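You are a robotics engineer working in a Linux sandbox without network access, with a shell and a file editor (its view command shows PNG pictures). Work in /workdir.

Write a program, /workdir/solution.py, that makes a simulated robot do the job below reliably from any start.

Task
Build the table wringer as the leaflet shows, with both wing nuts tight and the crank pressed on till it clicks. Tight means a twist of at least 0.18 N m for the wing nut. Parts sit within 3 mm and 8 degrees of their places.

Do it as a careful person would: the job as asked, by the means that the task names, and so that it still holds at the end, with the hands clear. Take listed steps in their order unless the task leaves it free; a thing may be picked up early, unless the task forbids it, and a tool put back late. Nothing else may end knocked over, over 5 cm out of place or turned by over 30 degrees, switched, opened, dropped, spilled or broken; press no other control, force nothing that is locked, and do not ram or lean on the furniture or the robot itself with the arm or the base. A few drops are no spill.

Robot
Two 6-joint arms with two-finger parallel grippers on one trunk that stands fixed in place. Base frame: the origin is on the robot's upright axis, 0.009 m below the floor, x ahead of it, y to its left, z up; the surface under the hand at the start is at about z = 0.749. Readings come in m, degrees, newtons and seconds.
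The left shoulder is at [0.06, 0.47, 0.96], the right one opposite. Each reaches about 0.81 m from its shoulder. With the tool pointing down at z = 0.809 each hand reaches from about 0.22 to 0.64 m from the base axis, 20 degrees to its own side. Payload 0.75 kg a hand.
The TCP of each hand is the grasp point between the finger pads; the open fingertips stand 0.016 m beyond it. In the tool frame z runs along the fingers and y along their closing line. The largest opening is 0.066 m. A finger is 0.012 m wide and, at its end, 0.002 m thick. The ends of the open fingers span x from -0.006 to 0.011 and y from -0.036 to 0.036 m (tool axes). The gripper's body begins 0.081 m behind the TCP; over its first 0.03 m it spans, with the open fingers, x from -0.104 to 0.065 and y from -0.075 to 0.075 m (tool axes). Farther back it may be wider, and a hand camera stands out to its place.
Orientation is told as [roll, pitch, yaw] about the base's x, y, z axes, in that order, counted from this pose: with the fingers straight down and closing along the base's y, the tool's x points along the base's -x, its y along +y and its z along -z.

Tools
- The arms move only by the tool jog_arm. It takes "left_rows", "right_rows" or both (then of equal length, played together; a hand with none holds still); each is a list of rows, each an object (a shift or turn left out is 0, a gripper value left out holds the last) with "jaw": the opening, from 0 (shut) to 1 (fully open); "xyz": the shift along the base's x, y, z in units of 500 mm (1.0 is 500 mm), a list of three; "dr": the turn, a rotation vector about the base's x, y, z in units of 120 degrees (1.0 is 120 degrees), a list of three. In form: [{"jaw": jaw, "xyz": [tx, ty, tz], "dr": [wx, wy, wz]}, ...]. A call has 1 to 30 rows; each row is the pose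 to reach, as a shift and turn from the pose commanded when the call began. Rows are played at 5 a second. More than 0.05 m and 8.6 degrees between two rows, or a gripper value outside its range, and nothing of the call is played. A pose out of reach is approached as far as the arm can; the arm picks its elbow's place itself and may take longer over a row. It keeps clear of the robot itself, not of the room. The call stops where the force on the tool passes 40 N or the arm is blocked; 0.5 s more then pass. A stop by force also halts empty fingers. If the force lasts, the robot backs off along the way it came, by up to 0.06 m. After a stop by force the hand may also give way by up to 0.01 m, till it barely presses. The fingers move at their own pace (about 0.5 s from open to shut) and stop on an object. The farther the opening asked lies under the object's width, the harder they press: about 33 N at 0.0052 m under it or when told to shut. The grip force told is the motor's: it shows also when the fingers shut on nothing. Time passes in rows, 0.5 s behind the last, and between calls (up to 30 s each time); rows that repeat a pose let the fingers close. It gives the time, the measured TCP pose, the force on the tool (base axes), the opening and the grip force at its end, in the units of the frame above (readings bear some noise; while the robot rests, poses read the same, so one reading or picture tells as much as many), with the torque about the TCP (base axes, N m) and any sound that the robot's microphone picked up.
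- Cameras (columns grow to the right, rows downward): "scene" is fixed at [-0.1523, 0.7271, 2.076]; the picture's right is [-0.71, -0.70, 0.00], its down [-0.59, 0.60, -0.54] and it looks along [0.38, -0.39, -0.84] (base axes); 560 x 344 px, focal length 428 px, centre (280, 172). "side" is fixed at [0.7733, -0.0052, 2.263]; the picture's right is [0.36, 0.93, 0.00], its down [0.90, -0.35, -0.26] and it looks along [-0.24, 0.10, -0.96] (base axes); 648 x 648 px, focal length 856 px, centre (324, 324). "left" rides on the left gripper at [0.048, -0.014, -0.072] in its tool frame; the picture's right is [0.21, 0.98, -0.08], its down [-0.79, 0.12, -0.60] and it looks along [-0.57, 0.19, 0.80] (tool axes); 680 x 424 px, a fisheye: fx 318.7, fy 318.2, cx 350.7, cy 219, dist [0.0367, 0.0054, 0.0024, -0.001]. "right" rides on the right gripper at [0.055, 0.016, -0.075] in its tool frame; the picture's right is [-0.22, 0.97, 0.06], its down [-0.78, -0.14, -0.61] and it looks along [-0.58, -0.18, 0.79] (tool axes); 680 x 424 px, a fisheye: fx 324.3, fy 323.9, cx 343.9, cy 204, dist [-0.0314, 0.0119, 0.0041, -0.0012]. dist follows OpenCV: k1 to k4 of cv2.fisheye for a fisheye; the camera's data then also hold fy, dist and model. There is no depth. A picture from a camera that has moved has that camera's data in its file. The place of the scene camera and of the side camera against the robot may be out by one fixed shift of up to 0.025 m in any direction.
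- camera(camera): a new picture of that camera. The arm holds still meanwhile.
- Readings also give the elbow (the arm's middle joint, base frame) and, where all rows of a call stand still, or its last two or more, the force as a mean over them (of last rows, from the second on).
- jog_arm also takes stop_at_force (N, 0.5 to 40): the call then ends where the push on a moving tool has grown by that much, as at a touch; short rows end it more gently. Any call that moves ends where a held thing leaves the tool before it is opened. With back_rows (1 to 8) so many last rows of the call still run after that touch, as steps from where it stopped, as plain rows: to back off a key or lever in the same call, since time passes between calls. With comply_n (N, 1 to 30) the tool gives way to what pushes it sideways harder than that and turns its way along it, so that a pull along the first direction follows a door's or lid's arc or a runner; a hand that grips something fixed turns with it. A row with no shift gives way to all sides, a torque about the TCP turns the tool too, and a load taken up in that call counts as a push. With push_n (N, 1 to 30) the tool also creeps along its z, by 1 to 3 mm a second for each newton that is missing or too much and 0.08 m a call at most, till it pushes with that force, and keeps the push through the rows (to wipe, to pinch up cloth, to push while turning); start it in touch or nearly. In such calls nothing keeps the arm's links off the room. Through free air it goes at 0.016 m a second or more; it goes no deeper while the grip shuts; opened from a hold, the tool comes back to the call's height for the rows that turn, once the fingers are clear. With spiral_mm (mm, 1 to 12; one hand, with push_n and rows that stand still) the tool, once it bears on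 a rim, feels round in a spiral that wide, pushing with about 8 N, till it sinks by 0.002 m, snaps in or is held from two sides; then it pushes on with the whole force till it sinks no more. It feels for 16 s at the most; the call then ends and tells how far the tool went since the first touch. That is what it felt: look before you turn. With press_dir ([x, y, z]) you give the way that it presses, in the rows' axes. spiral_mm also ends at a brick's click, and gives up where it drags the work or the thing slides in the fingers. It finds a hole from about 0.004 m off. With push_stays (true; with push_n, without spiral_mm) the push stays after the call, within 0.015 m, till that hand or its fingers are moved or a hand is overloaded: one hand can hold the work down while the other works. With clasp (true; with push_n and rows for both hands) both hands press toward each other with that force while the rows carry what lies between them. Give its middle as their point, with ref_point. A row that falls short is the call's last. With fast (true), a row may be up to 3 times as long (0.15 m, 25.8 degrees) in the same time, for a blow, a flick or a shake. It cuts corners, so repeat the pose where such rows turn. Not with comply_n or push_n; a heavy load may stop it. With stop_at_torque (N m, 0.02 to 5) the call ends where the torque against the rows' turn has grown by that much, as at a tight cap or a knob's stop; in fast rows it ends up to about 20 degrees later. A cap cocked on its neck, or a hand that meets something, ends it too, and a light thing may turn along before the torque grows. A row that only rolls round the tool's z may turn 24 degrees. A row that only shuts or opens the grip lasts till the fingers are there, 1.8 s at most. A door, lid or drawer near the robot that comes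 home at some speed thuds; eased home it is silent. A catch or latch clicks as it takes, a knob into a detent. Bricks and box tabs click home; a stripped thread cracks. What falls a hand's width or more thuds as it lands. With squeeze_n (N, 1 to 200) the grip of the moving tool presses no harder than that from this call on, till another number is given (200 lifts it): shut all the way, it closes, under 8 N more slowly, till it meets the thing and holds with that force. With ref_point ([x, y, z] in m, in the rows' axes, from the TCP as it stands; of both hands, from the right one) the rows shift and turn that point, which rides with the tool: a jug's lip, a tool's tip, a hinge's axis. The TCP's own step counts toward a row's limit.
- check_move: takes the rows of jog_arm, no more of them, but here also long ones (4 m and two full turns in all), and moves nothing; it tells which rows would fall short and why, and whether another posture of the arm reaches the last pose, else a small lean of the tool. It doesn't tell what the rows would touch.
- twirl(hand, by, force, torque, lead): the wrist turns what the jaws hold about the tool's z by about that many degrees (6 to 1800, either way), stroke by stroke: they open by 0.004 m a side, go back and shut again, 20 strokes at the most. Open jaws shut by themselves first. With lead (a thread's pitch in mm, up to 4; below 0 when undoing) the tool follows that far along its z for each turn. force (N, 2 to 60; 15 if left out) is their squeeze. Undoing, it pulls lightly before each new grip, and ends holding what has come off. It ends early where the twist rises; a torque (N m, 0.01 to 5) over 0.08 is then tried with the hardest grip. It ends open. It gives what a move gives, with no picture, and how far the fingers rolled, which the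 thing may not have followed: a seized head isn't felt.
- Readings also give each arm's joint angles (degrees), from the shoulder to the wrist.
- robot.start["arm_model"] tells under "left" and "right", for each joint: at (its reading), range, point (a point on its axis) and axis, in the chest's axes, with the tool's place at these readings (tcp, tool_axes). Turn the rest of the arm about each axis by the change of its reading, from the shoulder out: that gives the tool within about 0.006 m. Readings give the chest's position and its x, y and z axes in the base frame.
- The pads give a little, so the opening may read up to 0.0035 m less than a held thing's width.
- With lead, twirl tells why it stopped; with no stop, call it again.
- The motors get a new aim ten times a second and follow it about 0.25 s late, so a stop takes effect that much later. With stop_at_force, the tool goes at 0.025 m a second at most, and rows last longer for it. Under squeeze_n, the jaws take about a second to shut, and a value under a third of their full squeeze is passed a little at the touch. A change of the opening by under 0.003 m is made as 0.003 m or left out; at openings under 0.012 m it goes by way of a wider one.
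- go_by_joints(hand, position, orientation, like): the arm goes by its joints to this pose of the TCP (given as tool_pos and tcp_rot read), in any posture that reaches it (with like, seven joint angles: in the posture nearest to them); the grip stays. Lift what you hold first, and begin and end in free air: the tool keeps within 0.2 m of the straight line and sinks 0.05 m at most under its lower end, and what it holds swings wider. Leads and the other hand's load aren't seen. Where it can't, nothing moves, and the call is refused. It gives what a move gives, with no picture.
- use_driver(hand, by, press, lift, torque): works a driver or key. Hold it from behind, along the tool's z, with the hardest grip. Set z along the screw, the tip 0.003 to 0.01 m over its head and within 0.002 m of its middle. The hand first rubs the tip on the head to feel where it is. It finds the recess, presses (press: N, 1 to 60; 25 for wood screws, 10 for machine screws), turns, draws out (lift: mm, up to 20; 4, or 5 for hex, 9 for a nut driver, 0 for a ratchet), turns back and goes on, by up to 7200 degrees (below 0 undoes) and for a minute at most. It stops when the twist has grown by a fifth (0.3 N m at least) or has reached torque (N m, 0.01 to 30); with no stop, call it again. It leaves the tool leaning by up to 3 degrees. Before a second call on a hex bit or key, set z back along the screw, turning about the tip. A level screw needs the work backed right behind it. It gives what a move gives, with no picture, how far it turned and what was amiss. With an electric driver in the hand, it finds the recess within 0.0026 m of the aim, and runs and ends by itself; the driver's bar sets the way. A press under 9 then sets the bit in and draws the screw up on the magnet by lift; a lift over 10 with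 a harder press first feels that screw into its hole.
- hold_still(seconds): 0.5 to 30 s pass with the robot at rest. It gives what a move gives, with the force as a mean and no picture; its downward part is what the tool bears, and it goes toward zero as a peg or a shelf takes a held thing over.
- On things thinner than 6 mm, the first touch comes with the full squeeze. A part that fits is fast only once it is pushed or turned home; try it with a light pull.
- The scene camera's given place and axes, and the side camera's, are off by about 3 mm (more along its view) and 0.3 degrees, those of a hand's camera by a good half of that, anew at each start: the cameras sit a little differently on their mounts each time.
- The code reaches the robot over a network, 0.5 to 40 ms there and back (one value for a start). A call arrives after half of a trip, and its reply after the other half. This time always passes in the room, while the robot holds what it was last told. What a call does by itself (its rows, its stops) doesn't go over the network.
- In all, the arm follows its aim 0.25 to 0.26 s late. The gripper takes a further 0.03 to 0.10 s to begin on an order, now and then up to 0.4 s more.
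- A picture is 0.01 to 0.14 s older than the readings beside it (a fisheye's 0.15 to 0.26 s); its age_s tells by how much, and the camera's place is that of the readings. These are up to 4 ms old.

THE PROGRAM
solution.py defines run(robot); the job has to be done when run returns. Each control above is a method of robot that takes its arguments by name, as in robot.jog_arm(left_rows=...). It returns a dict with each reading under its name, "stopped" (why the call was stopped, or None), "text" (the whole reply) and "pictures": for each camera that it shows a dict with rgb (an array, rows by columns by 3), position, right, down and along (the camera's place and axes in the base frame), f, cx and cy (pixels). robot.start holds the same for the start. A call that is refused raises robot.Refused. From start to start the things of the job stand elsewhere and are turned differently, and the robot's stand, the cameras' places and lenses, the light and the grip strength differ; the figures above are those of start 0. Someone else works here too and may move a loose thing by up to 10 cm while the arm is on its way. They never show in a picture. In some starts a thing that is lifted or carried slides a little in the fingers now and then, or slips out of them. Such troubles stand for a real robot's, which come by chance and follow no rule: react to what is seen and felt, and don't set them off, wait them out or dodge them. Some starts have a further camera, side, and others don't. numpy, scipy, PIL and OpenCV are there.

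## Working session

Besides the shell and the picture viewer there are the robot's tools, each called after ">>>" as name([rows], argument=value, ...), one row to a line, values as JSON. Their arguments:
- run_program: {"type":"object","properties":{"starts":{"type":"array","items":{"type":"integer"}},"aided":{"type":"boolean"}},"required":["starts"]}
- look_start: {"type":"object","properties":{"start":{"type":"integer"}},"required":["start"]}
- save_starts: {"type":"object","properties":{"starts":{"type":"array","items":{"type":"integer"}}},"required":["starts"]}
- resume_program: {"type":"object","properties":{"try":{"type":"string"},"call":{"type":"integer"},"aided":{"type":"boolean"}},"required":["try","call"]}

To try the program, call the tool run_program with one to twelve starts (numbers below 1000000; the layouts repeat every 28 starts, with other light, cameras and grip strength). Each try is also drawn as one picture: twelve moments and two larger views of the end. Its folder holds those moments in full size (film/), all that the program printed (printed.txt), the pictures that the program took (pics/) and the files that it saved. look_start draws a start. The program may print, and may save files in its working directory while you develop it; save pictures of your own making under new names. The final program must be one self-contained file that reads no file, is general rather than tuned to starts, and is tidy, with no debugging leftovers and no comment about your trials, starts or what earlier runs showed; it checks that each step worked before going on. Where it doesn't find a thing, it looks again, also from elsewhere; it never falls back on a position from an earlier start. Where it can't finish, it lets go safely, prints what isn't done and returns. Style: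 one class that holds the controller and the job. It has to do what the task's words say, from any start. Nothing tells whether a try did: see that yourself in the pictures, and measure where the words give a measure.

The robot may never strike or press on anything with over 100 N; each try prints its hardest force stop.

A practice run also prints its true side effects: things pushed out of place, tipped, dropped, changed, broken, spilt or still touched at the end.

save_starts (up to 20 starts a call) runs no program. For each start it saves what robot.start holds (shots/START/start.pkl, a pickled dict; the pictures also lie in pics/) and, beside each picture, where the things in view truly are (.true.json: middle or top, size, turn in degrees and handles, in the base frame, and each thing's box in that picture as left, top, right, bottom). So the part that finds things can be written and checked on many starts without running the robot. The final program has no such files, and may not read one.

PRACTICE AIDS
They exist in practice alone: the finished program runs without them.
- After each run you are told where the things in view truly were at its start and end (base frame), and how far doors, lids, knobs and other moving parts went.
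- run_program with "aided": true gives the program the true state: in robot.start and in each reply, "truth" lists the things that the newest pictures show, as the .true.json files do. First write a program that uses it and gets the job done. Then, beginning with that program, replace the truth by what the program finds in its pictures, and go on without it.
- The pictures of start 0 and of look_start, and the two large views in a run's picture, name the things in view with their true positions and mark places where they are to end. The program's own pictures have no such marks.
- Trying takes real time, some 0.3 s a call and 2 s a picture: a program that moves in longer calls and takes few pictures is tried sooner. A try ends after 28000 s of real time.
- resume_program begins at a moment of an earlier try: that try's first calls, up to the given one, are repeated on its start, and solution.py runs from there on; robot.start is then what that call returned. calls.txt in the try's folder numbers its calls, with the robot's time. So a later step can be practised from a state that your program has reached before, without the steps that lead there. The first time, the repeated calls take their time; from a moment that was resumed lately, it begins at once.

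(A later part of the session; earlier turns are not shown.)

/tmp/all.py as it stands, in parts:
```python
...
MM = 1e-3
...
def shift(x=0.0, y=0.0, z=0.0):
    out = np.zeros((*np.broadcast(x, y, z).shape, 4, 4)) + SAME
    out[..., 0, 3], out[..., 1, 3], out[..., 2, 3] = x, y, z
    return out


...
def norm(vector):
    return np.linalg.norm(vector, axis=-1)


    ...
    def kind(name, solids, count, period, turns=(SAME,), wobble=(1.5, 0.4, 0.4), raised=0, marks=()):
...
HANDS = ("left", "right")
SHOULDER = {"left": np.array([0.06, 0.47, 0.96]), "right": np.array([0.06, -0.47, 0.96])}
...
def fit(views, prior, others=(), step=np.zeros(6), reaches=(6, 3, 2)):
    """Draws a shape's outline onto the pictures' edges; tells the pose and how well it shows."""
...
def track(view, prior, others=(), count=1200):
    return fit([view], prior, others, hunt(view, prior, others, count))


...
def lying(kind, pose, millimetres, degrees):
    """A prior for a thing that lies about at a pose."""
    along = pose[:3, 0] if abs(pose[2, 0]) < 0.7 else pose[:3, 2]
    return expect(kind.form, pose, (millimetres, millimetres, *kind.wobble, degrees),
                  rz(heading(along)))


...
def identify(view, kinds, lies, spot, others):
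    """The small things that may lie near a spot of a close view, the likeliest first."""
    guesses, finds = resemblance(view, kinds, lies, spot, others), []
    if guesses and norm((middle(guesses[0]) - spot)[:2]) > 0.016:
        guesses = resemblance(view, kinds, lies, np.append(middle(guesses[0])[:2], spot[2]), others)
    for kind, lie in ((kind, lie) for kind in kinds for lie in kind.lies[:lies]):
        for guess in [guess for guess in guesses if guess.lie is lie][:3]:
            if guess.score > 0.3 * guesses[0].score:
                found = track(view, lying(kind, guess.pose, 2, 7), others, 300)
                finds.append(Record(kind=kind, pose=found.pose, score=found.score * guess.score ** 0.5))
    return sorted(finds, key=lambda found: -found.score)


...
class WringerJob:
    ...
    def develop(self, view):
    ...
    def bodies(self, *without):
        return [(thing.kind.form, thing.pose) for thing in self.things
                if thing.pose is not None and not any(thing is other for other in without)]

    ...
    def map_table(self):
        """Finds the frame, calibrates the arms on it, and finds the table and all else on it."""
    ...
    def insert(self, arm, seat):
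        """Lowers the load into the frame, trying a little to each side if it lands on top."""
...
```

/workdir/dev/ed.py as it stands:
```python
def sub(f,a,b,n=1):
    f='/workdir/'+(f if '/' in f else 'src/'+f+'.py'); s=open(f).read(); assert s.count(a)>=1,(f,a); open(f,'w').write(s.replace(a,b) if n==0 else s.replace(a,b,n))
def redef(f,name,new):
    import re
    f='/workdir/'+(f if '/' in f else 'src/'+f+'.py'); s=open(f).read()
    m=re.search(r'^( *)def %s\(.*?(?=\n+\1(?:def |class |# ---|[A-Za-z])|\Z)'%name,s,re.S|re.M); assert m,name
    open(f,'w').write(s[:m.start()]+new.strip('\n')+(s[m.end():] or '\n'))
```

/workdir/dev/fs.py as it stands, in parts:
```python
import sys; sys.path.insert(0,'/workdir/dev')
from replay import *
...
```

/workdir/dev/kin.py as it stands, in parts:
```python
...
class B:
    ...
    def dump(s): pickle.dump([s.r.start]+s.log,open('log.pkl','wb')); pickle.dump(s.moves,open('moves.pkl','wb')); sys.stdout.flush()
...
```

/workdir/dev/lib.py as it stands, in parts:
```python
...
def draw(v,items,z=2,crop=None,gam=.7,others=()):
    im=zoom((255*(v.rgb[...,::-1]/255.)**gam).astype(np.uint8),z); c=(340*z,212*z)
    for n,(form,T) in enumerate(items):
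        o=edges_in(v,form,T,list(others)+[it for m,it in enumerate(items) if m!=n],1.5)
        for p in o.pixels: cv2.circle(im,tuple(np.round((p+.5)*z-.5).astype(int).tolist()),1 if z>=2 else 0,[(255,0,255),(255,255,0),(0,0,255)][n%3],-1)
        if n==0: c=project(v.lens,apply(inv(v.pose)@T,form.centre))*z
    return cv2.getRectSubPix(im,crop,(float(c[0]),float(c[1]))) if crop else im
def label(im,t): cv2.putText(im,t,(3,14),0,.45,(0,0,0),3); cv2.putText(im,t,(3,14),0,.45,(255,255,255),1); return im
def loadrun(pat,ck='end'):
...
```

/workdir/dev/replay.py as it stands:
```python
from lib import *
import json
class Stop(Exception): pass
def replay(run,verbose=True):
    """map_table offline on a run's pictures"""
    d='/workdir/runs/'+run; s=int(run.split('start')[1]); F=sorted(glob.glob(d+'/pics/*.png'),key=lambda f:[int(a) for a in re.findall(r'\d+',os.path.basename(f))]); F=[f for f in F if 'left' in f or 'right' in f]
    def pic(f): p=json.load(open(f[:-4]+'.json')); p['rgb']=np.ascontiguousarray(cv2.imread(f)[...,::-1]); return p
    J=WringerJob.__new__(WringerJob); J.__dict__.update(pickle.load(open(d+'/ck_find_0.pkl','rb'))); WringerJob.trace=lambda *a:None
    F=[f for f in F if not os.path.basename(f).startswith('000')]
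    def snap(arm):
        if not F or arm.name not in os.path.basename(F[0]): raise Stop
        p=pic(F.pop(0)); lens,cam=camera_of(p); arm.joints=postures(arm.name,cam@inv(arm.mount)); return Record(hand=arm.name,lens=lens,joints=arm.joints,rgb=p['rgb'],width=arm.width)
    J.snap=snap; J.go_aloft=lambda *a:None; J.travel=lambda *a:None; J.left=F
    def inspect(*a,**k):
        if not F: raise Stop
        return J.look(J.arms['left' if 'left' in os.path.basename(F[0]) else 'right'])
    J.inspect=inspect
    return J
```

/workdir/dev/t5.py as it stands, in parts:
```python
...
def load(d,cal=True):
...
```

View /tmp/t.jpg

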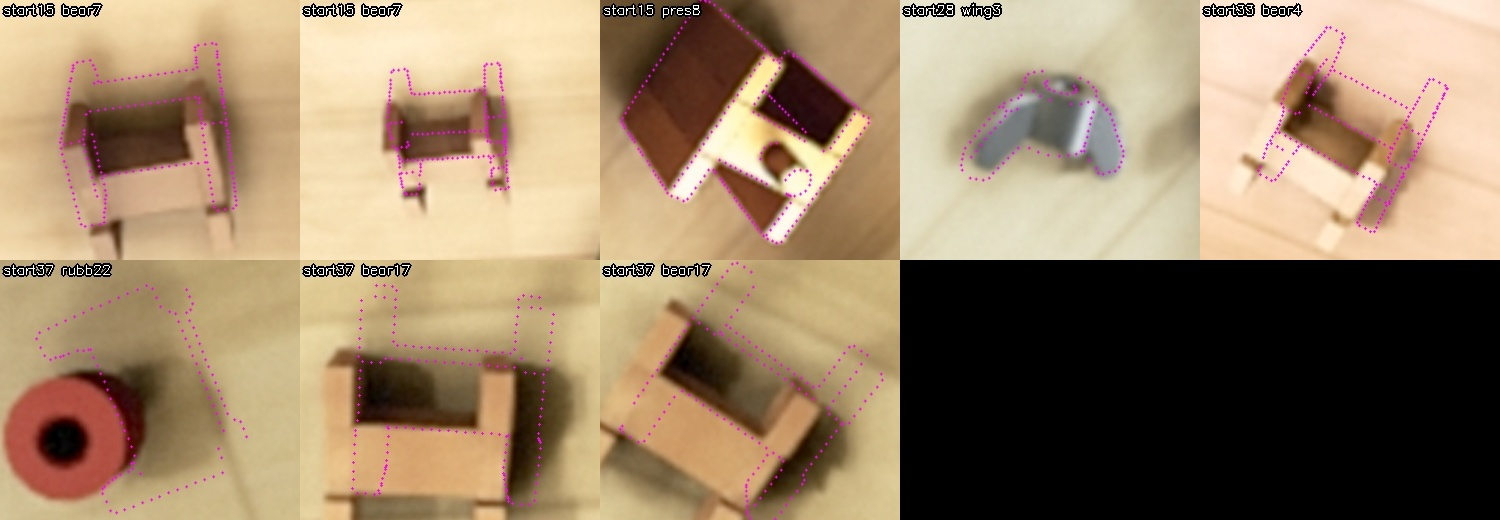

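```bash
cd /workdir/dev && sed -n 75,185p ../src/e_see.py; cat > fs2.py <<'E'
import sys; sys.path.insert(0,'/workdir/dev')
from replay import *
import lib
run=sys.argv[1]; J=replay(run); _,_,seen=loadrun(run); T={}; out=[]
for n,x in seen:
    for o in x:
        if n<45 and any(k in o['name'] for k in('nut','buffer','bearing','brass')): T[tuple(o['centre'])]=o['name'].split()[-2][:4]
def who(p): c=min(T,key=lambda c:norm(c[:2]-p[:2])); d=norm(c[:2]-p[:2]); return T[c] if d<.03 else 'near' if d<.06 else 'none'
_i=lib.identify
def i(v,k,l,s,o):
    out.append((v.hand,v.lens,v.joints,v.rgb,v.width,s,who(s),[t.pose for t in J.things])); return _i(v,k,l,s,o)
lib.identify=i
try: J.map_table()
except Stop: pass
pickle.dump(out,open('/workdir/dev/ids/%s.pkl'%run,'wb'))
E
mkdir -p ids; ls -d ../runs/054* ../runs/043* | xargs -n1 basename | grep -v "054_start2$" | xargs -P2 -n1 python fs2.py; ls ids | wc -l
```

```text
    across, along = span * edge.normals, span * edge.normals @ [[0, 1], [-1, 0]]
    step, drift = (norm(sample(view.blurred[span], pixels + d) - sample(view.blurred[span], pixels - d))
                   for d in (across, along))
    score = np.maximum(step - drift, 0) / (step + 0.12)
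    for side, paint, other in ((-1, *edge.paints), (1, *edge.paints[::-1])):
        odds = odds_at(view, pixels + side * (span + 1.5) * edge.normals,
                       np.where(paint > 0, paint, other))
        doubt = DOUBT[np.where(paint > 0, paint, other)]
        score = score * np.where(paint > 0, doubt + (1 - doubt) * odds,
                                 1 - (0.85 - 0.7 * doubt) * odds)
    return score * sample(view.clear, pixels)


DOUBT = np.array([{"wood": 0.6, "brass": 0.4, "steel": 0.3, "cream": 0.3, "white": 0.3,
                   "black": 0.3, "mirror": 0.8, "bore": 1}.get(name, 0.1) for name in PAINTS])


def nearest_edges(view, edge, reach):
    """For each outline point, the likeliest edge within reach pixels across it, and its weight."""
    offsets = np.arange(-reach - 1, reach + 1.01, 0.5)
    pixels = edge.pixels + offsets[:, None, None] * edge.normals
    light = sample(view.light, pixels)
    slope = norm(light[2:] - light[:-2])
    before, here, after = slope[:-2], slope[1:-1], slope[2:]
    weight = support(view, edge, pixels[2:-2], 1.2) * ((here >= before) & (here > after))
    offsets = offsets[2:-2, None] + 0.25 * (after - before) / np.maximum(
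        2 * here - before - after, 1e-9)
    best = (weight * np.exp(-np.square(offsets / reach))).argmax(0), np.arange(len(edge.pixels))
    return edge.pixels + np.clip(offsets[best], -99, 99)[:, None] * edge.normals, weight[best]


def displaced(prior, steps, points):
    """Points of the outer frame after small motions about the prior's pivot, in its axes."""
    local = apply(inv(prior.pivot), points)
    turns = Rotation.from_rotvec(steps[:, 3:]).as_matrix()
    return apply(prior.pivot, local @ turns.transpose(0, 2, 1) + steps[:, None, :3])


def expect(form, pose, slack, axes=np.eye(4), about=None):
    """A prior for a fit; slack holds millimetres along and degrees about the given axes."""
    pivot = axes.copy()
    pivot[:3, 3] = apply(pose, form.centre) if about is None else about
    return Record(form=form, pose=pose, pivot=pivot,
                  spread=np.array(slack, float) * np.repeat([MM, np.pi / 180], 3))


def stepped(prior, step):
    return prior.pivot @ nudge(step) @ inv(prior.pivot) @ prior.pose


def edges_in(view, form, pose, others, spacing=3.0):
    back = inv(view.pose)
    return outline(view, form, back @ pose, [(f, back @ p) for f, p in others], spacing)


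def pixels_after(view, prior, edge, steps):
    points = displaced(prior, steps, apply(prior.pose, edge.points))
    return project(view.lens, apply(inv(view.pose), points))


def hunt(view, prior, others=(), count=1200):
    """Tries many poses round the prior, ever closer to the best; gives the step to that one."""
    best, dice = np.zeros(6), np.random.default_rng(0)
    for narrow, span in ((1.2, 4.0), (0.45, 2.5), (0.15, 1.2)):
        edge = edges_in(view, prior.form, stepped(prior, best), others)
        if len(edge.pixels) < 8:
            break
        some = dice.permutation(len(edge.pixels))[:120]
        edge = Record(points=edge.points[some], normals=edge.normals[some],
                      paints=edge.paints[:, some])
        steps = best + np.vstack([np.zeros(6), dice.normal(size=(count, 6))]) * prior.spread * narrow
        score = support(view, edge, pixels_after(view, prior, edge, steps), span).mean(1)
        best = steps[(score - 0.002 * np.square(steps / prior.spread).sum(1)).argmax()]
        count = count // 2
    return best


def fit(views, prior, others=(), step=np.zeros(6), reaches=(6, 3, 2)):
    """Draws a shape's outline onto the pictures' edges; tells the pose and how well it shows."""
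    probes = np.vstack([np.zeros(6), 1e-5 * np.eye(6)])
    firmness = np.diag(prior.spread ** -2.0)
    for reach in reaches:
        found = []
        for view in views:
            edge = edges_in(view, prior.form, stepped(prior, step), others)
            if len(edge.pixels) > 3:
                found.append((view, edge, *nearest_edges(view, edge, reach)))
        if not found:
            return Record(pose=prior.pose, score=0.0, weakest=0.0, count=0, firmness=firmness)
        weight, width = np.concatenate([item[3] for item in found]), max(reach / 4, 0.5)
        for _ in range(4):
            errors = np.hstack([((pixels_after(view, prior, edge, step + probes) - target)
                                 * edge.normals).sum(2) for view, edge, target, _ in found])
            slopes, errors = (errors[1:] - errors[0]) / 1e-5, errors[0]
            pull = slopes * weight / (width ** 2 + errors ** 2) / 4
            step = step - np.linalg.solve(pull @ slopes.T + firmness,
                                          pull @ errors + firmness @ step)
    met, telling = weight * np.exp(-0.5 * errors ** 2), np.square(unit(slopes[:3].T).T[:2])
    return Record(pose=stepped(prior, step), score=met.sum() / (len(met) + 5), count=len(met),
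                  weakest=((telling @ met + 0.5) / (telling.sum(1) + 2)).min(),
                  firmness=pull @ slopes.T + firmness)


def track(view, prior, others=(), count=1200):
    return fit([view], prior, others, hunt(view, prior, others, count))


def probe_of(form, lie):
    """Points inside a shape that lies on the table, their paints, and a ring of points round it."""
    dice = np.random.default_rng(0)
    points = dice.uniform(form.low, form.high, (3000, 3))
17
```

```bash
cd /workdir/dev && cat > fs3.py <<'E'
import sys; sys.path.insert(0,'/workdir/dev')
from lib import *
import lib
from multiprocessing import Pool
def one(f):
    J,_,_=loadrun(os.path.basename(f)[:-4],'plac'); kinds=[k for k in J.kinds.values() if k.small]; out=[]
    for h,lens,q,rgb,w,s,who,P in pickle.load(open(f,'rb')):
        if who=='near': continue
        for t,p in zip(J.things,P): t.pose=p
        v=J.develop(Record(hand=h,lens=lens,joints=q,rgb=rgb,width=w)); t=time.process_time(); r=identify(v,kinds,1,s,J.bodies())[:1]
        far=min(norm(s[:2]-SHOULDER[h][:2]) for h in HANDS)>.745
        out.append((who+'F'*far,r[0].kind.name[:2] if r else '-',r[0].score if r else 0,time.process_time()-t))
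    return out
R=sum(Pool(2).map(one,sorted(glob.glob('ids/*'))),[]); D={}
for w,k,s,t in R: D.setdefault((w,k),[]).append(int(s*100))
for k in sorted(D): v=sorted(D[k]); print(k,len(v),v[-7:] if 'none' in k[0] else v[:8],np.median(v))
print('time',np.mean([r[3] for r in R]))
E
sed -i "s/'F'\*far/'F'*int(far)/" fs3.py; python fs3.py; python - <<'E'
from ed import *
sub('f_find','''        for guess in [guess for guess in guesses if guess.lie is lie][:3]:
            if guess.score > 0.3 * guesses[0].score:
                found = track(view, lying(kind, guess.pose, 2, 7), others, 300)
''','''        likely = [guess for guess in guesses if guess.lie is lie and guess.score > 0.3 * guesses[0].score]
        for rank, guess in enumerate(likely[:3]):
            for slack in (2,) if rank else (2, 7):   # its shaded side may have been taken for all of it
                found = track(view, lying(kind, guess.pose, slack, 7), others, 60 * slack ** 2)
''')
E
python fs3.py
```

```text
('bear', 'be') 40 [9, 9, 10, 10, 10, 10, 11, 11] 25.5
('none', 'be') 40 [6, 7, 7, 8, 9, 9, 9] 4.0
('none', 'wi') 21 [5, 6, 6, 6, 7, 7, 8] 4.0
('noneF', 'be') 1 [5] 5.0
('noneF', 'wi') 17 [10, 10, 11, 12, 14, 15, 15] 9.0
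('pres', 'br') 34 [13, 13, 21, 24, 25, 26, 26, 28] 34.0
('rubb', 'be') 1 [5] 5.0
('rubb', 'bu') 34 [44, 53, 53, 55, 56, 56, 57, 57] 61.0
('wing', 'wi') 31 [12, 13, 13, 16, 17, 17, 18, 18] 24.0
time 0.3883359155616436
('bear', 'be') 40 [9, 10, 10, 11, 11, 14, 19, 19] 26.0
('none', 'be') 43 [6, 7, 8, 8, 9, 9, 10] 4.0
('none', 'wi') 18 [6, 6, 7, 7, 7, 8, 9] 6.0
('noneF', 'be') 3 [9, 10, 11] 10.0
('noneF', 'wi') 15 [11, 11, 11, 12, 14, 14, 16] 10.0
('pres', 'br') 34 [13, 13, 21, 24, 25, 26, 26, 28] 33.5
('rubb', 'be') 1 [6] 6.0
('rubb', 'bu') 34 [44, 54, 54, 55, 55, 56, 56, 57] 61.5
('wing', 'wi') 31 [15, 16, 16, 17, 17, 17, 18, 19] 24.0
time 0.6944039657214613
```

```bash
cd /workdir/dev && python - <<'E'
from ed import *
sub('dev/fs3.py',"        far=min","        if who not in('none',) and r and r[0].score<.145: F=fit([v],lying(r[0].kind,r[0].pose,1,1)); cv2.imwrite('/tmp/w_%s_%d.jpg'%(f[4:-4],len(out)),label(draw(v,[(r[0].kind.form,r[0].pose)],2,(240,200)),'%.2f e%.2f w%.2f'%(r[0].score,F.score,F.weakest)))\n        far=min")
E
cat > tw <<'E'
#!/usr/bin/env python
import cv2,glob,numpy as np,os
F=sorted(glob.glob('/tmp/w_*')); I=[cv2.imread(f) for f in F]
while len(I)%5: I.append(I[0]*0)
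cv2.imwrite('/tmp/t.jpg',np.vstack([np.hstack(I[i:i+5]) for i in range(0,len(I),5)])); [os.remove(f) for f in F]
E
chmod +x tw; rm /tmp/w_*; python fs3.py >/dev/null; ./tw
```

```text
(no output)
```

View /tmp/t.jpg

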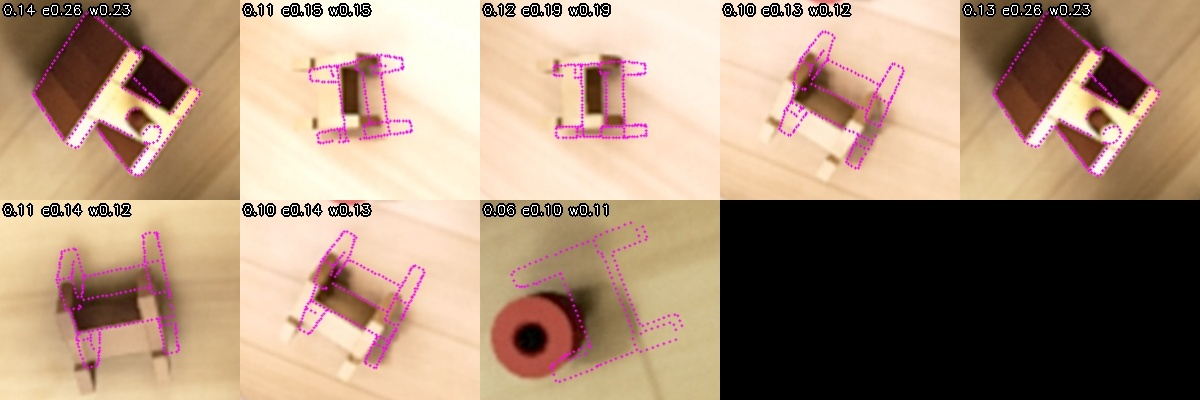

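```bash
cd /workdir/dev && python - <<'E'
from ed import *
sub('f_find','''            for slack in (2,) if rank else (2, 7):   # its shaded side may have been taken for all of it
                found = track(view, lying(kind, guess.pose, slack, 7), others, 60 * slack ** 2)
''','''            # A bearing's top may have the table's colour, and its shaded side be taken for the top.
            for aside in (0, 7, -7, 13, -13) if kind.name == "bearing" and not rank else (0,):
                pose = shift(*guess.pose[:2, 1] * aside * MM) @ guess.pose
                found = track(view, lying(kind, pose, 2.5, 7), others, 400)
''')
E
python fs3.py; ./tw
```

```text
('bear', 'be') 40 [10, 10, 11, 15, 17, 17, 19, 19] 26.0
('none', 'be') 43 [7, 8, 8, 8, 9, 10, 11] 5.0
('none', 'br') 1 [6] 6.0
('none', 'wi') 17 [5, 5, 6, 6, 6, 6, 6] 3.0
('noneF', 'be') 1 [5] 5.0
('noneF', 'wi') 17 [10, 11, 12, 12, 13, 13, 15] 8.0
('pres', 'br') 34 [13, 13, 21, 24, 25, 26, 26, 28] 33.5
('rubb', 'be') 1 [5] 5.0
('rubb', 'bu') 34 [44, 53, 54, 55, 55, 56, 56, 57] 61.5
('wing', 'wi') 31 [12, 12, 15, 15, 16, 16, 17, 17] 24.0
time 0.5962867919452054
```

View /tmp/t.jpg

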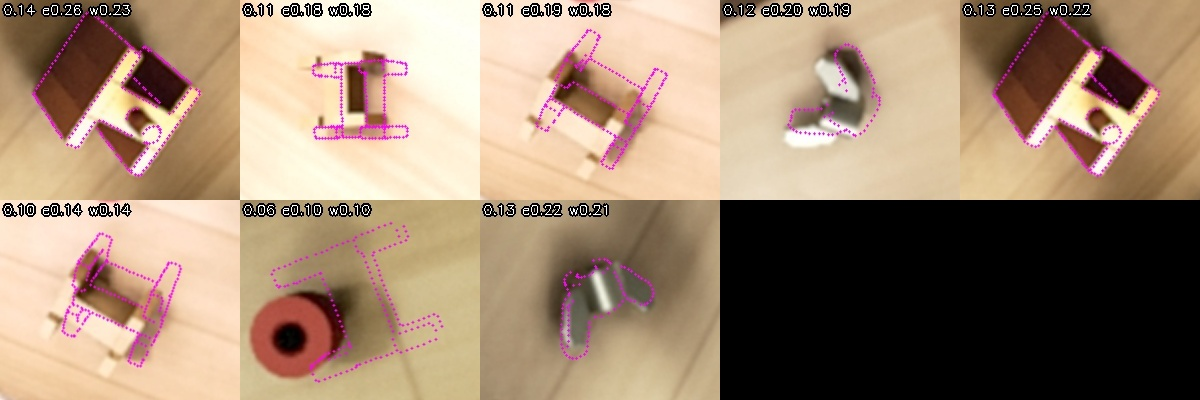

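```bash
cd /workdir/dev && python - <<'E'
from ed import *
sub('f_find','''            for aside in (0, 7, -7, 13, -13) if kind.name == "bearing" and not rank else (0,):
                pose = shift(*guess.pose[:2, 1] * aside * MM) @ guess.pose
                found = track(view, lying(kind, pose, 2.5, 7), others, 400)
''','''            starts = [(0, 2.5), (0, 6), (7, 2.5), (-7, 2.5), (13, 2.5), (-13, 2.5)]
            for aside, slack in starts[:1 if rank else 6 if kind.name == "bearing" else 2]:
                pose = shift(*guess.pose[:2, 1] * aside * MM) @ guess.pose
                found = track(view, lying(kind, pose, slack, 7), others, int(60 * slack ** 2))
''')
E
cd ..; for s in 15 28 33 35; do grep -B1 "SETBACK it has moved\|SETBACK it is not where" runs/054_start$s/out.txt | grep lying | sed 's/  */ /g' | sed "s/^/$s/" | head -12; done; python - <<'E'
import cv2,numpy as np
I=[]
for s,n in ((15,271),(15,276),(15,468),(33,178),(33,225),(33,350),(33,508),(33,516),(33,543),(35,71)):
    im=cv2.imread('/workdir/runs/054_start%d/v%04d.jpg'%(s,n))
    if im is None: im=np.zeros((848,1360,3),np.uint8)
    im=cv2.resize(im[0:400,460:960],(300,240),interpolation=cv2.INTER_AREA); cv2.putText(im,'%d %d'%(s,n),(5,20),0,.6,(255,0,0),2); I.append(im)
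cv2.imwrite('/tmp/t.jpg',np.vstack([np.hstack(I[:5]),np.hstack(I[5:])]))
E
```

```text
15 271 479 lying beari s26 w26 n134 [ 21.2 5.8 1.2 -16.2 88.6 2.1] 
15 275 486 lying beari s42 w36 n103 [ 0.2 -3. -20. 176.1 36.5 -0.1] 
15 279 493 lying beari s23 w23 n151 [-23.5 -2.8 17. -19.1 87.9 1.1] 
15 283 499 lying beari s25 w25 n135 [ 23.4 6.1 -0.2 -19.8 87.8 -0.5] 
15 287 507 lying beari s43 w43 n117 [ 0.9 -4.1 -18.3 -38.3 175.8 0.2] 
15 291 513 lying beari s20 w20 n149 [-23.4 -1.1 15.7 -18.7 88.1 -0.4] 
15 295 519 lying beari s26 w24 n133 [ 22.4 5.1 1.2 -18.5 88.2 0.3] 
15 299 527 lying beari s41 w44 n108 [ 1.1 -4.2 -17.9 -37.7 175.8 0. ] 
15 468 811 lying brass s6 w4 n153 [ 0.6 -0.1 0. -0. -0. 0.3] 
28 167 298 lying pan s6 w2 n193 [-2.5 1.4 -0.9 0.1 0. -0.7] 
28 614 1048 lying wing s37 w37 n89 [-13.4 -4.2 -0.3 2.6 -2.6 -14.6] 
33 178 304 lying beari s25 w22 n84 [ 18.3 22.4 13.5 -1.8 -90. 1.1] 
33 183 317 lying beari s18 w19 n148 [ 2. 45.9 -13.3 -65.9 71.5 66.5] 
33 225 384 lying beari s13 w7 n128 [ -4.7 16.1 13.8 -4.3 -89.8 2.3] 
33 350 583 lying brass s15 w14 n170 [ 2.5 3.9 -0.4 -0.1 -0.2 -2.1] 
33 416 687 lying brass s13 w11 n173 [-9.3 33.9 14.3 87.2 22.9 -1.4] 
33 482 794 lying brass s15 w15 n178 [ 0.5 -0.2 -0.5 -0.1 -0.1 -0.9] 
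33 508 842 lying brass s24 w24 n190 [-21.1 6.2 -17.1 47. 86.1 -68.6] 
33 512 848 lying brass s15 w13 n174 [ -1.3 -1.3 14.4 -87. -23.9 -2.4] 
33 516 853 lying brass s13 w12 n187 [ -8.2 29.4 -0.7 0.4 0.1 -178. ] 
33 543 903 lying brass s22 w21 n196 [ -5.1 7.1 -13.3 -88.3 37.6 -61.4] 
33 548 913 lying brass s16 w11 n107 [ -0.4 -9.4 12.7 -86.1 41.2 57.4] 
33 552 920 lying brass s17 w16 n163 [ 11.8 -3. -14.6 85.2 -43.2 -59.3] 
35 71 128 lying pan s11 w11 n142 [-0.4 -3.9 0.6 -0.1 -0. 0.8] 
35 511 805 lying wing s32 w32 n70 [-11.4 2.4 -1.8 -2.7 -2.9 41.3] [ WARN:0@0.018] global loadsave.cpp:275 findDecoder imread_('/workdir/runs/054_start15/v0276.jpg'): can't open/read file: check file path/integrity
```

View /tmp/t.jpg

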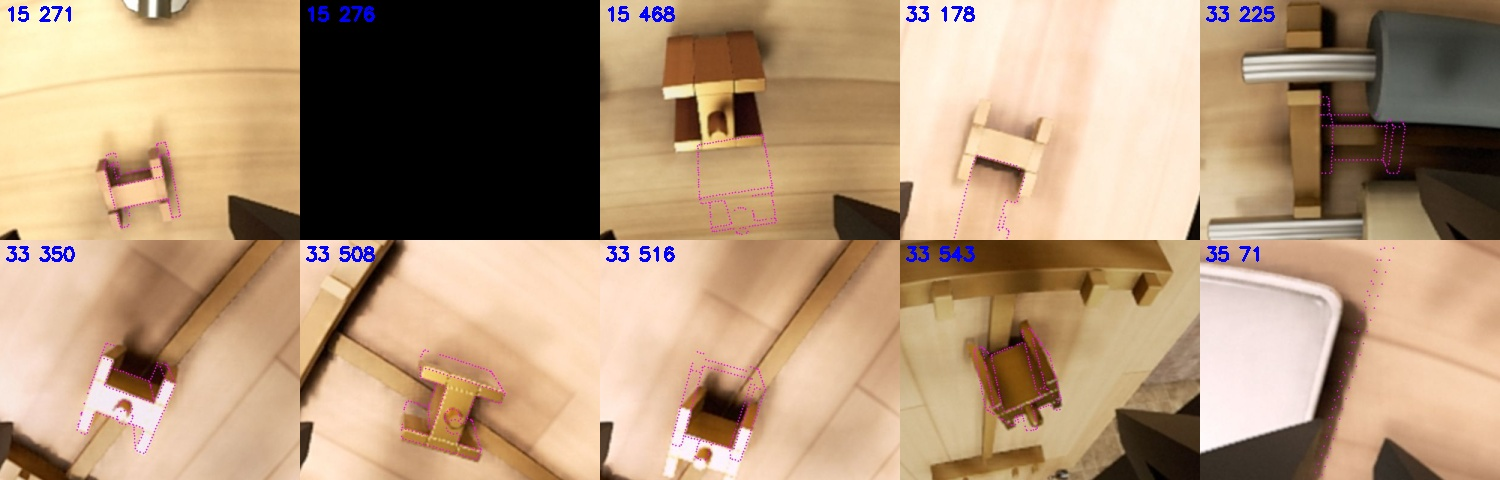

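```bash
cd /workdir; wc -l src/*; ls dev | tr '\n' ' '; cat src/k_fasten.py
```

```text
   144 src/a_geom.py
   144 src/b_shape.py
   226 src/c_parts.py
   133 src/d_arm.py
   242 src/e_see.py
   198 src/f_find.py
   315 src/f_plan.py
    90 src/f_tow.py
   177 src/g_move.py
   281 src/h_look.py
    73 src/i_plan.py
   281 src/j_handle.py
   184 src/k_fasten.py
    76 src/l_job.py
     4 src/m_run.py
  2568 total
a.png b.png base0.py bel c1.py c2.py c3.py c4.py c5.py c6.py c7.py c8.py c9.py cal.py cr e1.py e2.py e3.py e4.py ed.py fs.py fs2.py fs3.py harness.py ids kin.py lg lib.py lo m1.py m2.py m3.py mk moves.txt n1.py nz o0.txt o1.txt obs18.pkl off18.pkl p1.py p2.py p7.py p8.py p9.py pall par plan_view.py pv replay.py rs sb t1.py t10.py t11.py t12.py t13.py t14.py t15.py t16.py t17.py t18.py t2.py t20.py t21.py t3.py t4.py t5.py t6.py t7.py t8.py t9.py tl tv.py tw util.py x1.py x2.py x3.py x4.py x5.py x6.py x7.py x8.py x9.py xb.py xr.py z1.py 
    # ------------------------------------------------------------ nuts and crank

    def turn(self, arm, nut, grip, *angles, free=False):
        """Rolls the tool clockwise about a nut's axis; gives the twist that it then exerts."""
        self.line(arm, *nut @ rz(-np.array(angles, float)) @ grip, pace=0.07, free=free)
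        return -read_tool(self.reply, arm.name)[:3, 2] @ self.reply[arm.name + "_moment"]

    def start_nut(self, arm, seat):
        """Turns a nut, held by the tips of its wings, onto its stud until it bears a pull."""
        lined_up, entry, _ = np.array(STAGES["wing nut"]) * self.scale * MM
        seats = seat @ rz(np.arange(0, 360, 5))
        seat = seats[np.abs(solve(arm, self.frame.pose @ seats @ inv(arm.hold))[:, 5] + 155).argmin()]
        for aside in SIDESTEPS:
            aim = shift(*aside) @ seat
            self.travel(arm, self.frame.pose @ shift(z=lined_up + 0.012) @ aim @ inv(arm.hold))
            base = self.line_up(arm, shift(z=lined_up) @ aim)
            pressed, grip = base @ shift(z=entry - 0.008) @ aim, inv(arm.hold)
            angles = np.arange(0, 311, 10)
            free = leeway(solve(arm, shift(z=0.012) @ pressed @ rz(-angles) @ grip)) > -3
            most = angles[np.cumprod(free) > 0].max(initial=0)
            if most < 240:
                raise Setback("it sits askew in the fingers")
            self.lower(arm, base, aim, entry + 0.002, entry - 0.008, pace=0.004)
            self.turn(arm, pressed, grip, most / 3, most * 2 / 3, most)
            resting = arm.tool
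            self.line(arm, shift(z=0.01) @ resting, pace=0.006, free=False)
            base = self.see_frame(self.check_load(arm))
            self.trace("pulltest %.1f" % (gap(arm.tool, resting)[2] * 1e3), None, arm.load, misfit("wing nut", inv(base) @ arm.load.pose, shift(z=entry) @ seat))
            if gap(arm.load.pose, base @ seat)[2] < entry + 0.0035:
                self.line(arm, resting, pace=0.006, free=False)
                return self.leave_at(arm, level(resting @ arm.hold, (base @ seat)[2, 3] + entry - MM))
        raise Setback("its thread does not catch")

    def tighten(self, nut):
        """Runs a nut down by its boss; where that slips, the fingers' edges drive its wings."""
        arm, form, opening = self.arms["left"], nut.kind.form, nut.kind.grips[0].opening
        grip = shift(z=0.0105) @ DOWN @ inv(TIP)
        axis = nut.pose @ rz(solve(arm, nut.pose @ grip)[5])   # angles about it are the wrist's roll
        self.travel(arm, axis @ shift(z=0.03) @ grip, opening)
        view = self.look(arm)
        floor = (self.see_frame(view) @ seat_of("wing nut", nut.end, self.scale))[2, 3]
        found = max((track(view, expect(form, nut.pose @ rz(yaw), (1.5, 1.5, 1.5, 0.3, 0.3, 8)),
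                           self.bodies(nut), 300) for yaw in range(0, 180, 20)), key=lambda f: f.score)
        self.trace("nut", view, nut, found)
        roll, twist = wrap(heading(axis[:3, 0]) - heading(found.pose[:3, 0]) + 150, 180) - 60, 0
        self.turn(arm, axis @ shift(z=0.03), grip, roll, free=True)
        for _ in range(22):
            self.turn(arm, axis, grip, (arm.joints[5] + roll) / 2, roll, free=True)
            self.settle(arm, axis @ rz(-roll) @ grip, 2, 1)
            self.set_jaws(arm, 0)
            self.trace("boss w%.1f" % (arm.width * 1e3), None, nut, gap(arm.tool, shift(z=floor - axis[2, 3]) @ axis @ rz(-roll) @ grip))
            if arm.width < 0.008:
                self.lose(nut)
            if not 0.008 <= arm.width < 0.02:
                raise Setback("the fingers missed its boss")
            twist = 0
            while twist < TIGHT and roll < (60 if twist < SNUG else 152):
                roll += 45 if twist < SNUG else 8
                twist = max(twist, self.turn(arm, axis, grip, roll))
                self.trace("twist %.2f" % twist, None, nut, gap(arm.tool, axis @ rz(-roll) @ grip))
            self.set_jaws(arm, opening)
            nut.pose = axis @ rz(90 - roll + 38 * (twist >= TIGHT))
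            if twist >= TIGHT:
                break
            roll -= 180 if twist < SNUG else 195
            axis[2, 3] = max(axis[2, 3] - PITCH / 2, floor)
        self.withdraw(arm, back=0.04)
        return twist >= TIGHT

    def feel_for_shaft(self, arm, base, seat):
        """Rubs the hub lightly across the shaft's end, this way and that, until it has slid on."""
        def place():
            return gap(inv(base) @ arm.tool @ arm.hold, seat)[:3]

        centre, offset, drag, idle = np.zeros(2), np.zeros(2), 1.0, 0
        for way in rz(152 * np.arange(45))[:, :2, 0]:
            before, reach = place(), min(0.5 + 0.7 * idle, 3 + 0.1 * idle) * MM
            self.trace("feel %.1f d%.1f" % (reach * 1e3, drag), None, arm.load, gap(inv(base) @ arm.tool @ arm.hold, seat))
            pose = base @ shift(before[0], *(centre + offset + reach * way)) @ seat @ inv(arm.hold)
            force = [-2.5 - 0.12 * idle - 1.5 * (before[0] < 15 * MM), *(min(drag, idle / 2) * way)]
            if before[0] < 8 * MM or idle > 20 or self.push(arm, pose, base[:3, :3] @ force, 6):
                break
            lag, idle = centre + reach * way - place()[1:], idle + 1
            offset, drag = offset + 0.15 * lag, np.clip(drag + 0.15 * lag @ way / MM, 0, 2.5)
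            if before[0] - place()[0] > MM and place()[0] < 20 * MM * self.scale:
                centre, offset, idle = centre + min(0.1 + 0.2 * idle, 0.7) * (place()[1:] - centre), offset / 2, 0
        return place()[0] < 8 * MM

    def slip_crank_on(self, arm, seat):
        """Slides the crank's hub onto the shaft as far as it goes before the rollers give way."""
        self.snapped, base = False, self.frame.pose
        lined_up, entry, _ = np.array(STAGES["crank"]) * self.scale * MM
        self.travel(arm, base @ shift(x=lined_up) @ seat @ inv(arm.hold) @ shift(z=-0.02))
        for _ in range(3):
            for ahead in (22, 16, 12, 8, 4, 0):   # small steps, from which the joints' sag is learnt
                self.line(arm, base @ shift(entry + ahead * MM) @ seat @ inv(arm.hold), pace=0.006, free=ahead > 0)
                if ahead in (22, 12):
                    base = self.see_frame(self.check_load(arm), 2, 0.5)
            if self.feel_for_shaft(arm, base, seat):
                self.check_load(arm)
                way, square = -base[:3, 0], base @ seat
                square[:3, 3] = arm.load.pose[:3, 3] + way * 0.024
                self.shove(arm, square @ inv(arm.hold), way, 10, lambda: self.snapped)
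                self.trace("feel pressed", None, arm.load, gap(inv(base) @ arm.tool @ arm.hold, seat))
                depth = gap(inv(base) @ arm.tool @ arm.hold, seat)[0]
                self.set_jaws(arm, arm.width + 0.005)
                self.note(self.robot.hold_still(seconds=2))   # its handle may swing down
                self.shift_rollers(min(depth, 0))
                return self.leave_at(arm, self.frame.pose @ shift(depth) @ seat)
            self.line(arm, shift(*base[:3, 0] * 0.03) @ arm.tool, pace=0.008)
        raise Setback("it does not go on")

    def press_crank(self, crank):
        """Sees to it that the crank has clicked home, and that the rollers are back in place."""
        error = self.seat_error(crank)
        if norm(error[1:3]) > 0.005:
            self.lose(crank)
            return False
        if not self.snapped:
            start, goal = HUB_END * self.scale * MM + error[0], (125 * self.scale + 62) * MM
            if start > goal:
                self.prod(1, start, goal, 80.5)
            self.clamp_crank(crank)
        if not self.snapped:
            raise Setback("it does not click home")
        self.persist(self.centre_rollers, tries=24)
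        return True

    def clamp_crank(self, crank):
        """Squeezes the crank's hub towards the cheek, with the inner finger holding the shaft."""
        arm, paths = self.arms["left"], clamp_paths(self.scale)
        easiest = effort(arm, self.frame.pose @ paths, OPEN, self.surroundings(), 0).max(1).argmin()
        side, path = SIDES[easiest], paths[easiest]
        self.travel(arm, self.frame.pose @ path[0], OPEN)
        base = self.see_frame(self.look(arm))
        for tool in base @ path[1:4]:
            self.line(arm, tool, pace=0.005)
        if not self.line(arm, *base @ path[4:-1], pace=0.006, free=False):
            self.trace("clamp at", None, crank, gap(inv(base) @ arm.tool, path[-1]))
            self.push(arm, base @ path[-1], base[:3, :3] @ [0, 6 * side, -24])
            self.set_jaws(arm, 0)
            self.trace("clamp shut %.1f" % (arm.width * 1e3), None, crank, gap(inv(base) @ arm.tool, path[-1]))
            self.set_jaws(arm, OPEN)
        self.push(arm, base @ path[-2], np.zeros(3))
        self.line(arm, *base @ path[[3, 0]], pace=0.01)

    def shift_rollers(self, by):
        """The rollers slide along together."""
        for roller in self.named("cream roller") + self.named("grey roller"):
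            roller.pose = shift(*self.frame.pose[:3, 0] * by) @ roller.pose

    def centre_rollers(self):
        """Tells whether the rollers sit; if not, pushes the worse one back by its shaft's end."""
        offs = [self.seat_error(self.named(name)[0])[0] for name in ("cream roller", "grey roller")]
        upper = np.abs(offs).argmax()
        if abs(offs[upper]) < 1.8 * MM or abs(np.mean(offs)) < 0.6 * MM:
            return True
        end, left = np.sign(offs[upper]), 0.9 * (offs[upper] - np.mean(offs))
        x = (HUB_END if end > 0 and not upper else 156) * self.scale * MM
        self.prod(end, x + abs(offs[upper]), x + end * left, 80.5 + 40 * upper)
        self.shift_rollers(0.8 * (left - offs[upper]))
        return False

    def prod(self, end, start, goal, height):
        """Pushes what stands out at an end of the wringer from one x to another, by the fingertips."""
        arm, way = self.arms["left"], np.array([-end, 0, 0])
        tools = rz(90 - 90 * end) @ shift(goal, 0, height * self.scale * MM) @ PRODS
        ahead = shift(*-way * (start - goal))
        ends = self.frame.pose @ np.array([SAME, shift(*-way * 0.016) @ ahead])[:, None] @ tools
        ground = self.surroundings(*self.named("crank") * int(height > 100))
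        costs = effort(arm, ends, 0, ground, 0).max(0) - 3 * tools[:, :3, 2] @ way
        if np.isinf(costs.min()):
            raise Setback("no finger can reach its end")
        tool = tools[costs.argmin()]
        self.travel(arm, ends[1, costs.argmin()] @ shift(z=-0.06), OPEN)
        base = self.see_frame(self.look(arm), 2, 0.5)
        self.set_jaws(arm, 0)
        for back in (0.016, 0.01, 0.006, 0.003, 0):
            self.line(arm, base @ ahead @ shift(*-way * back) @ tool, pace=0.006, free=back > 0.004)
        self.shove(arm, base @ tool, base[:3, :3] @ way, 24)
        self.trace("prod %.1f" % ((start - goal) * 1e3), None, self.frame, gap(inv(base) @ arm.tool, tool))
        clear = base @ ahead @ shift(*-way * 0.008) @ tool
        self.line(arm, clear, clear @ shift(z=-0.06), pace=0.012)
```

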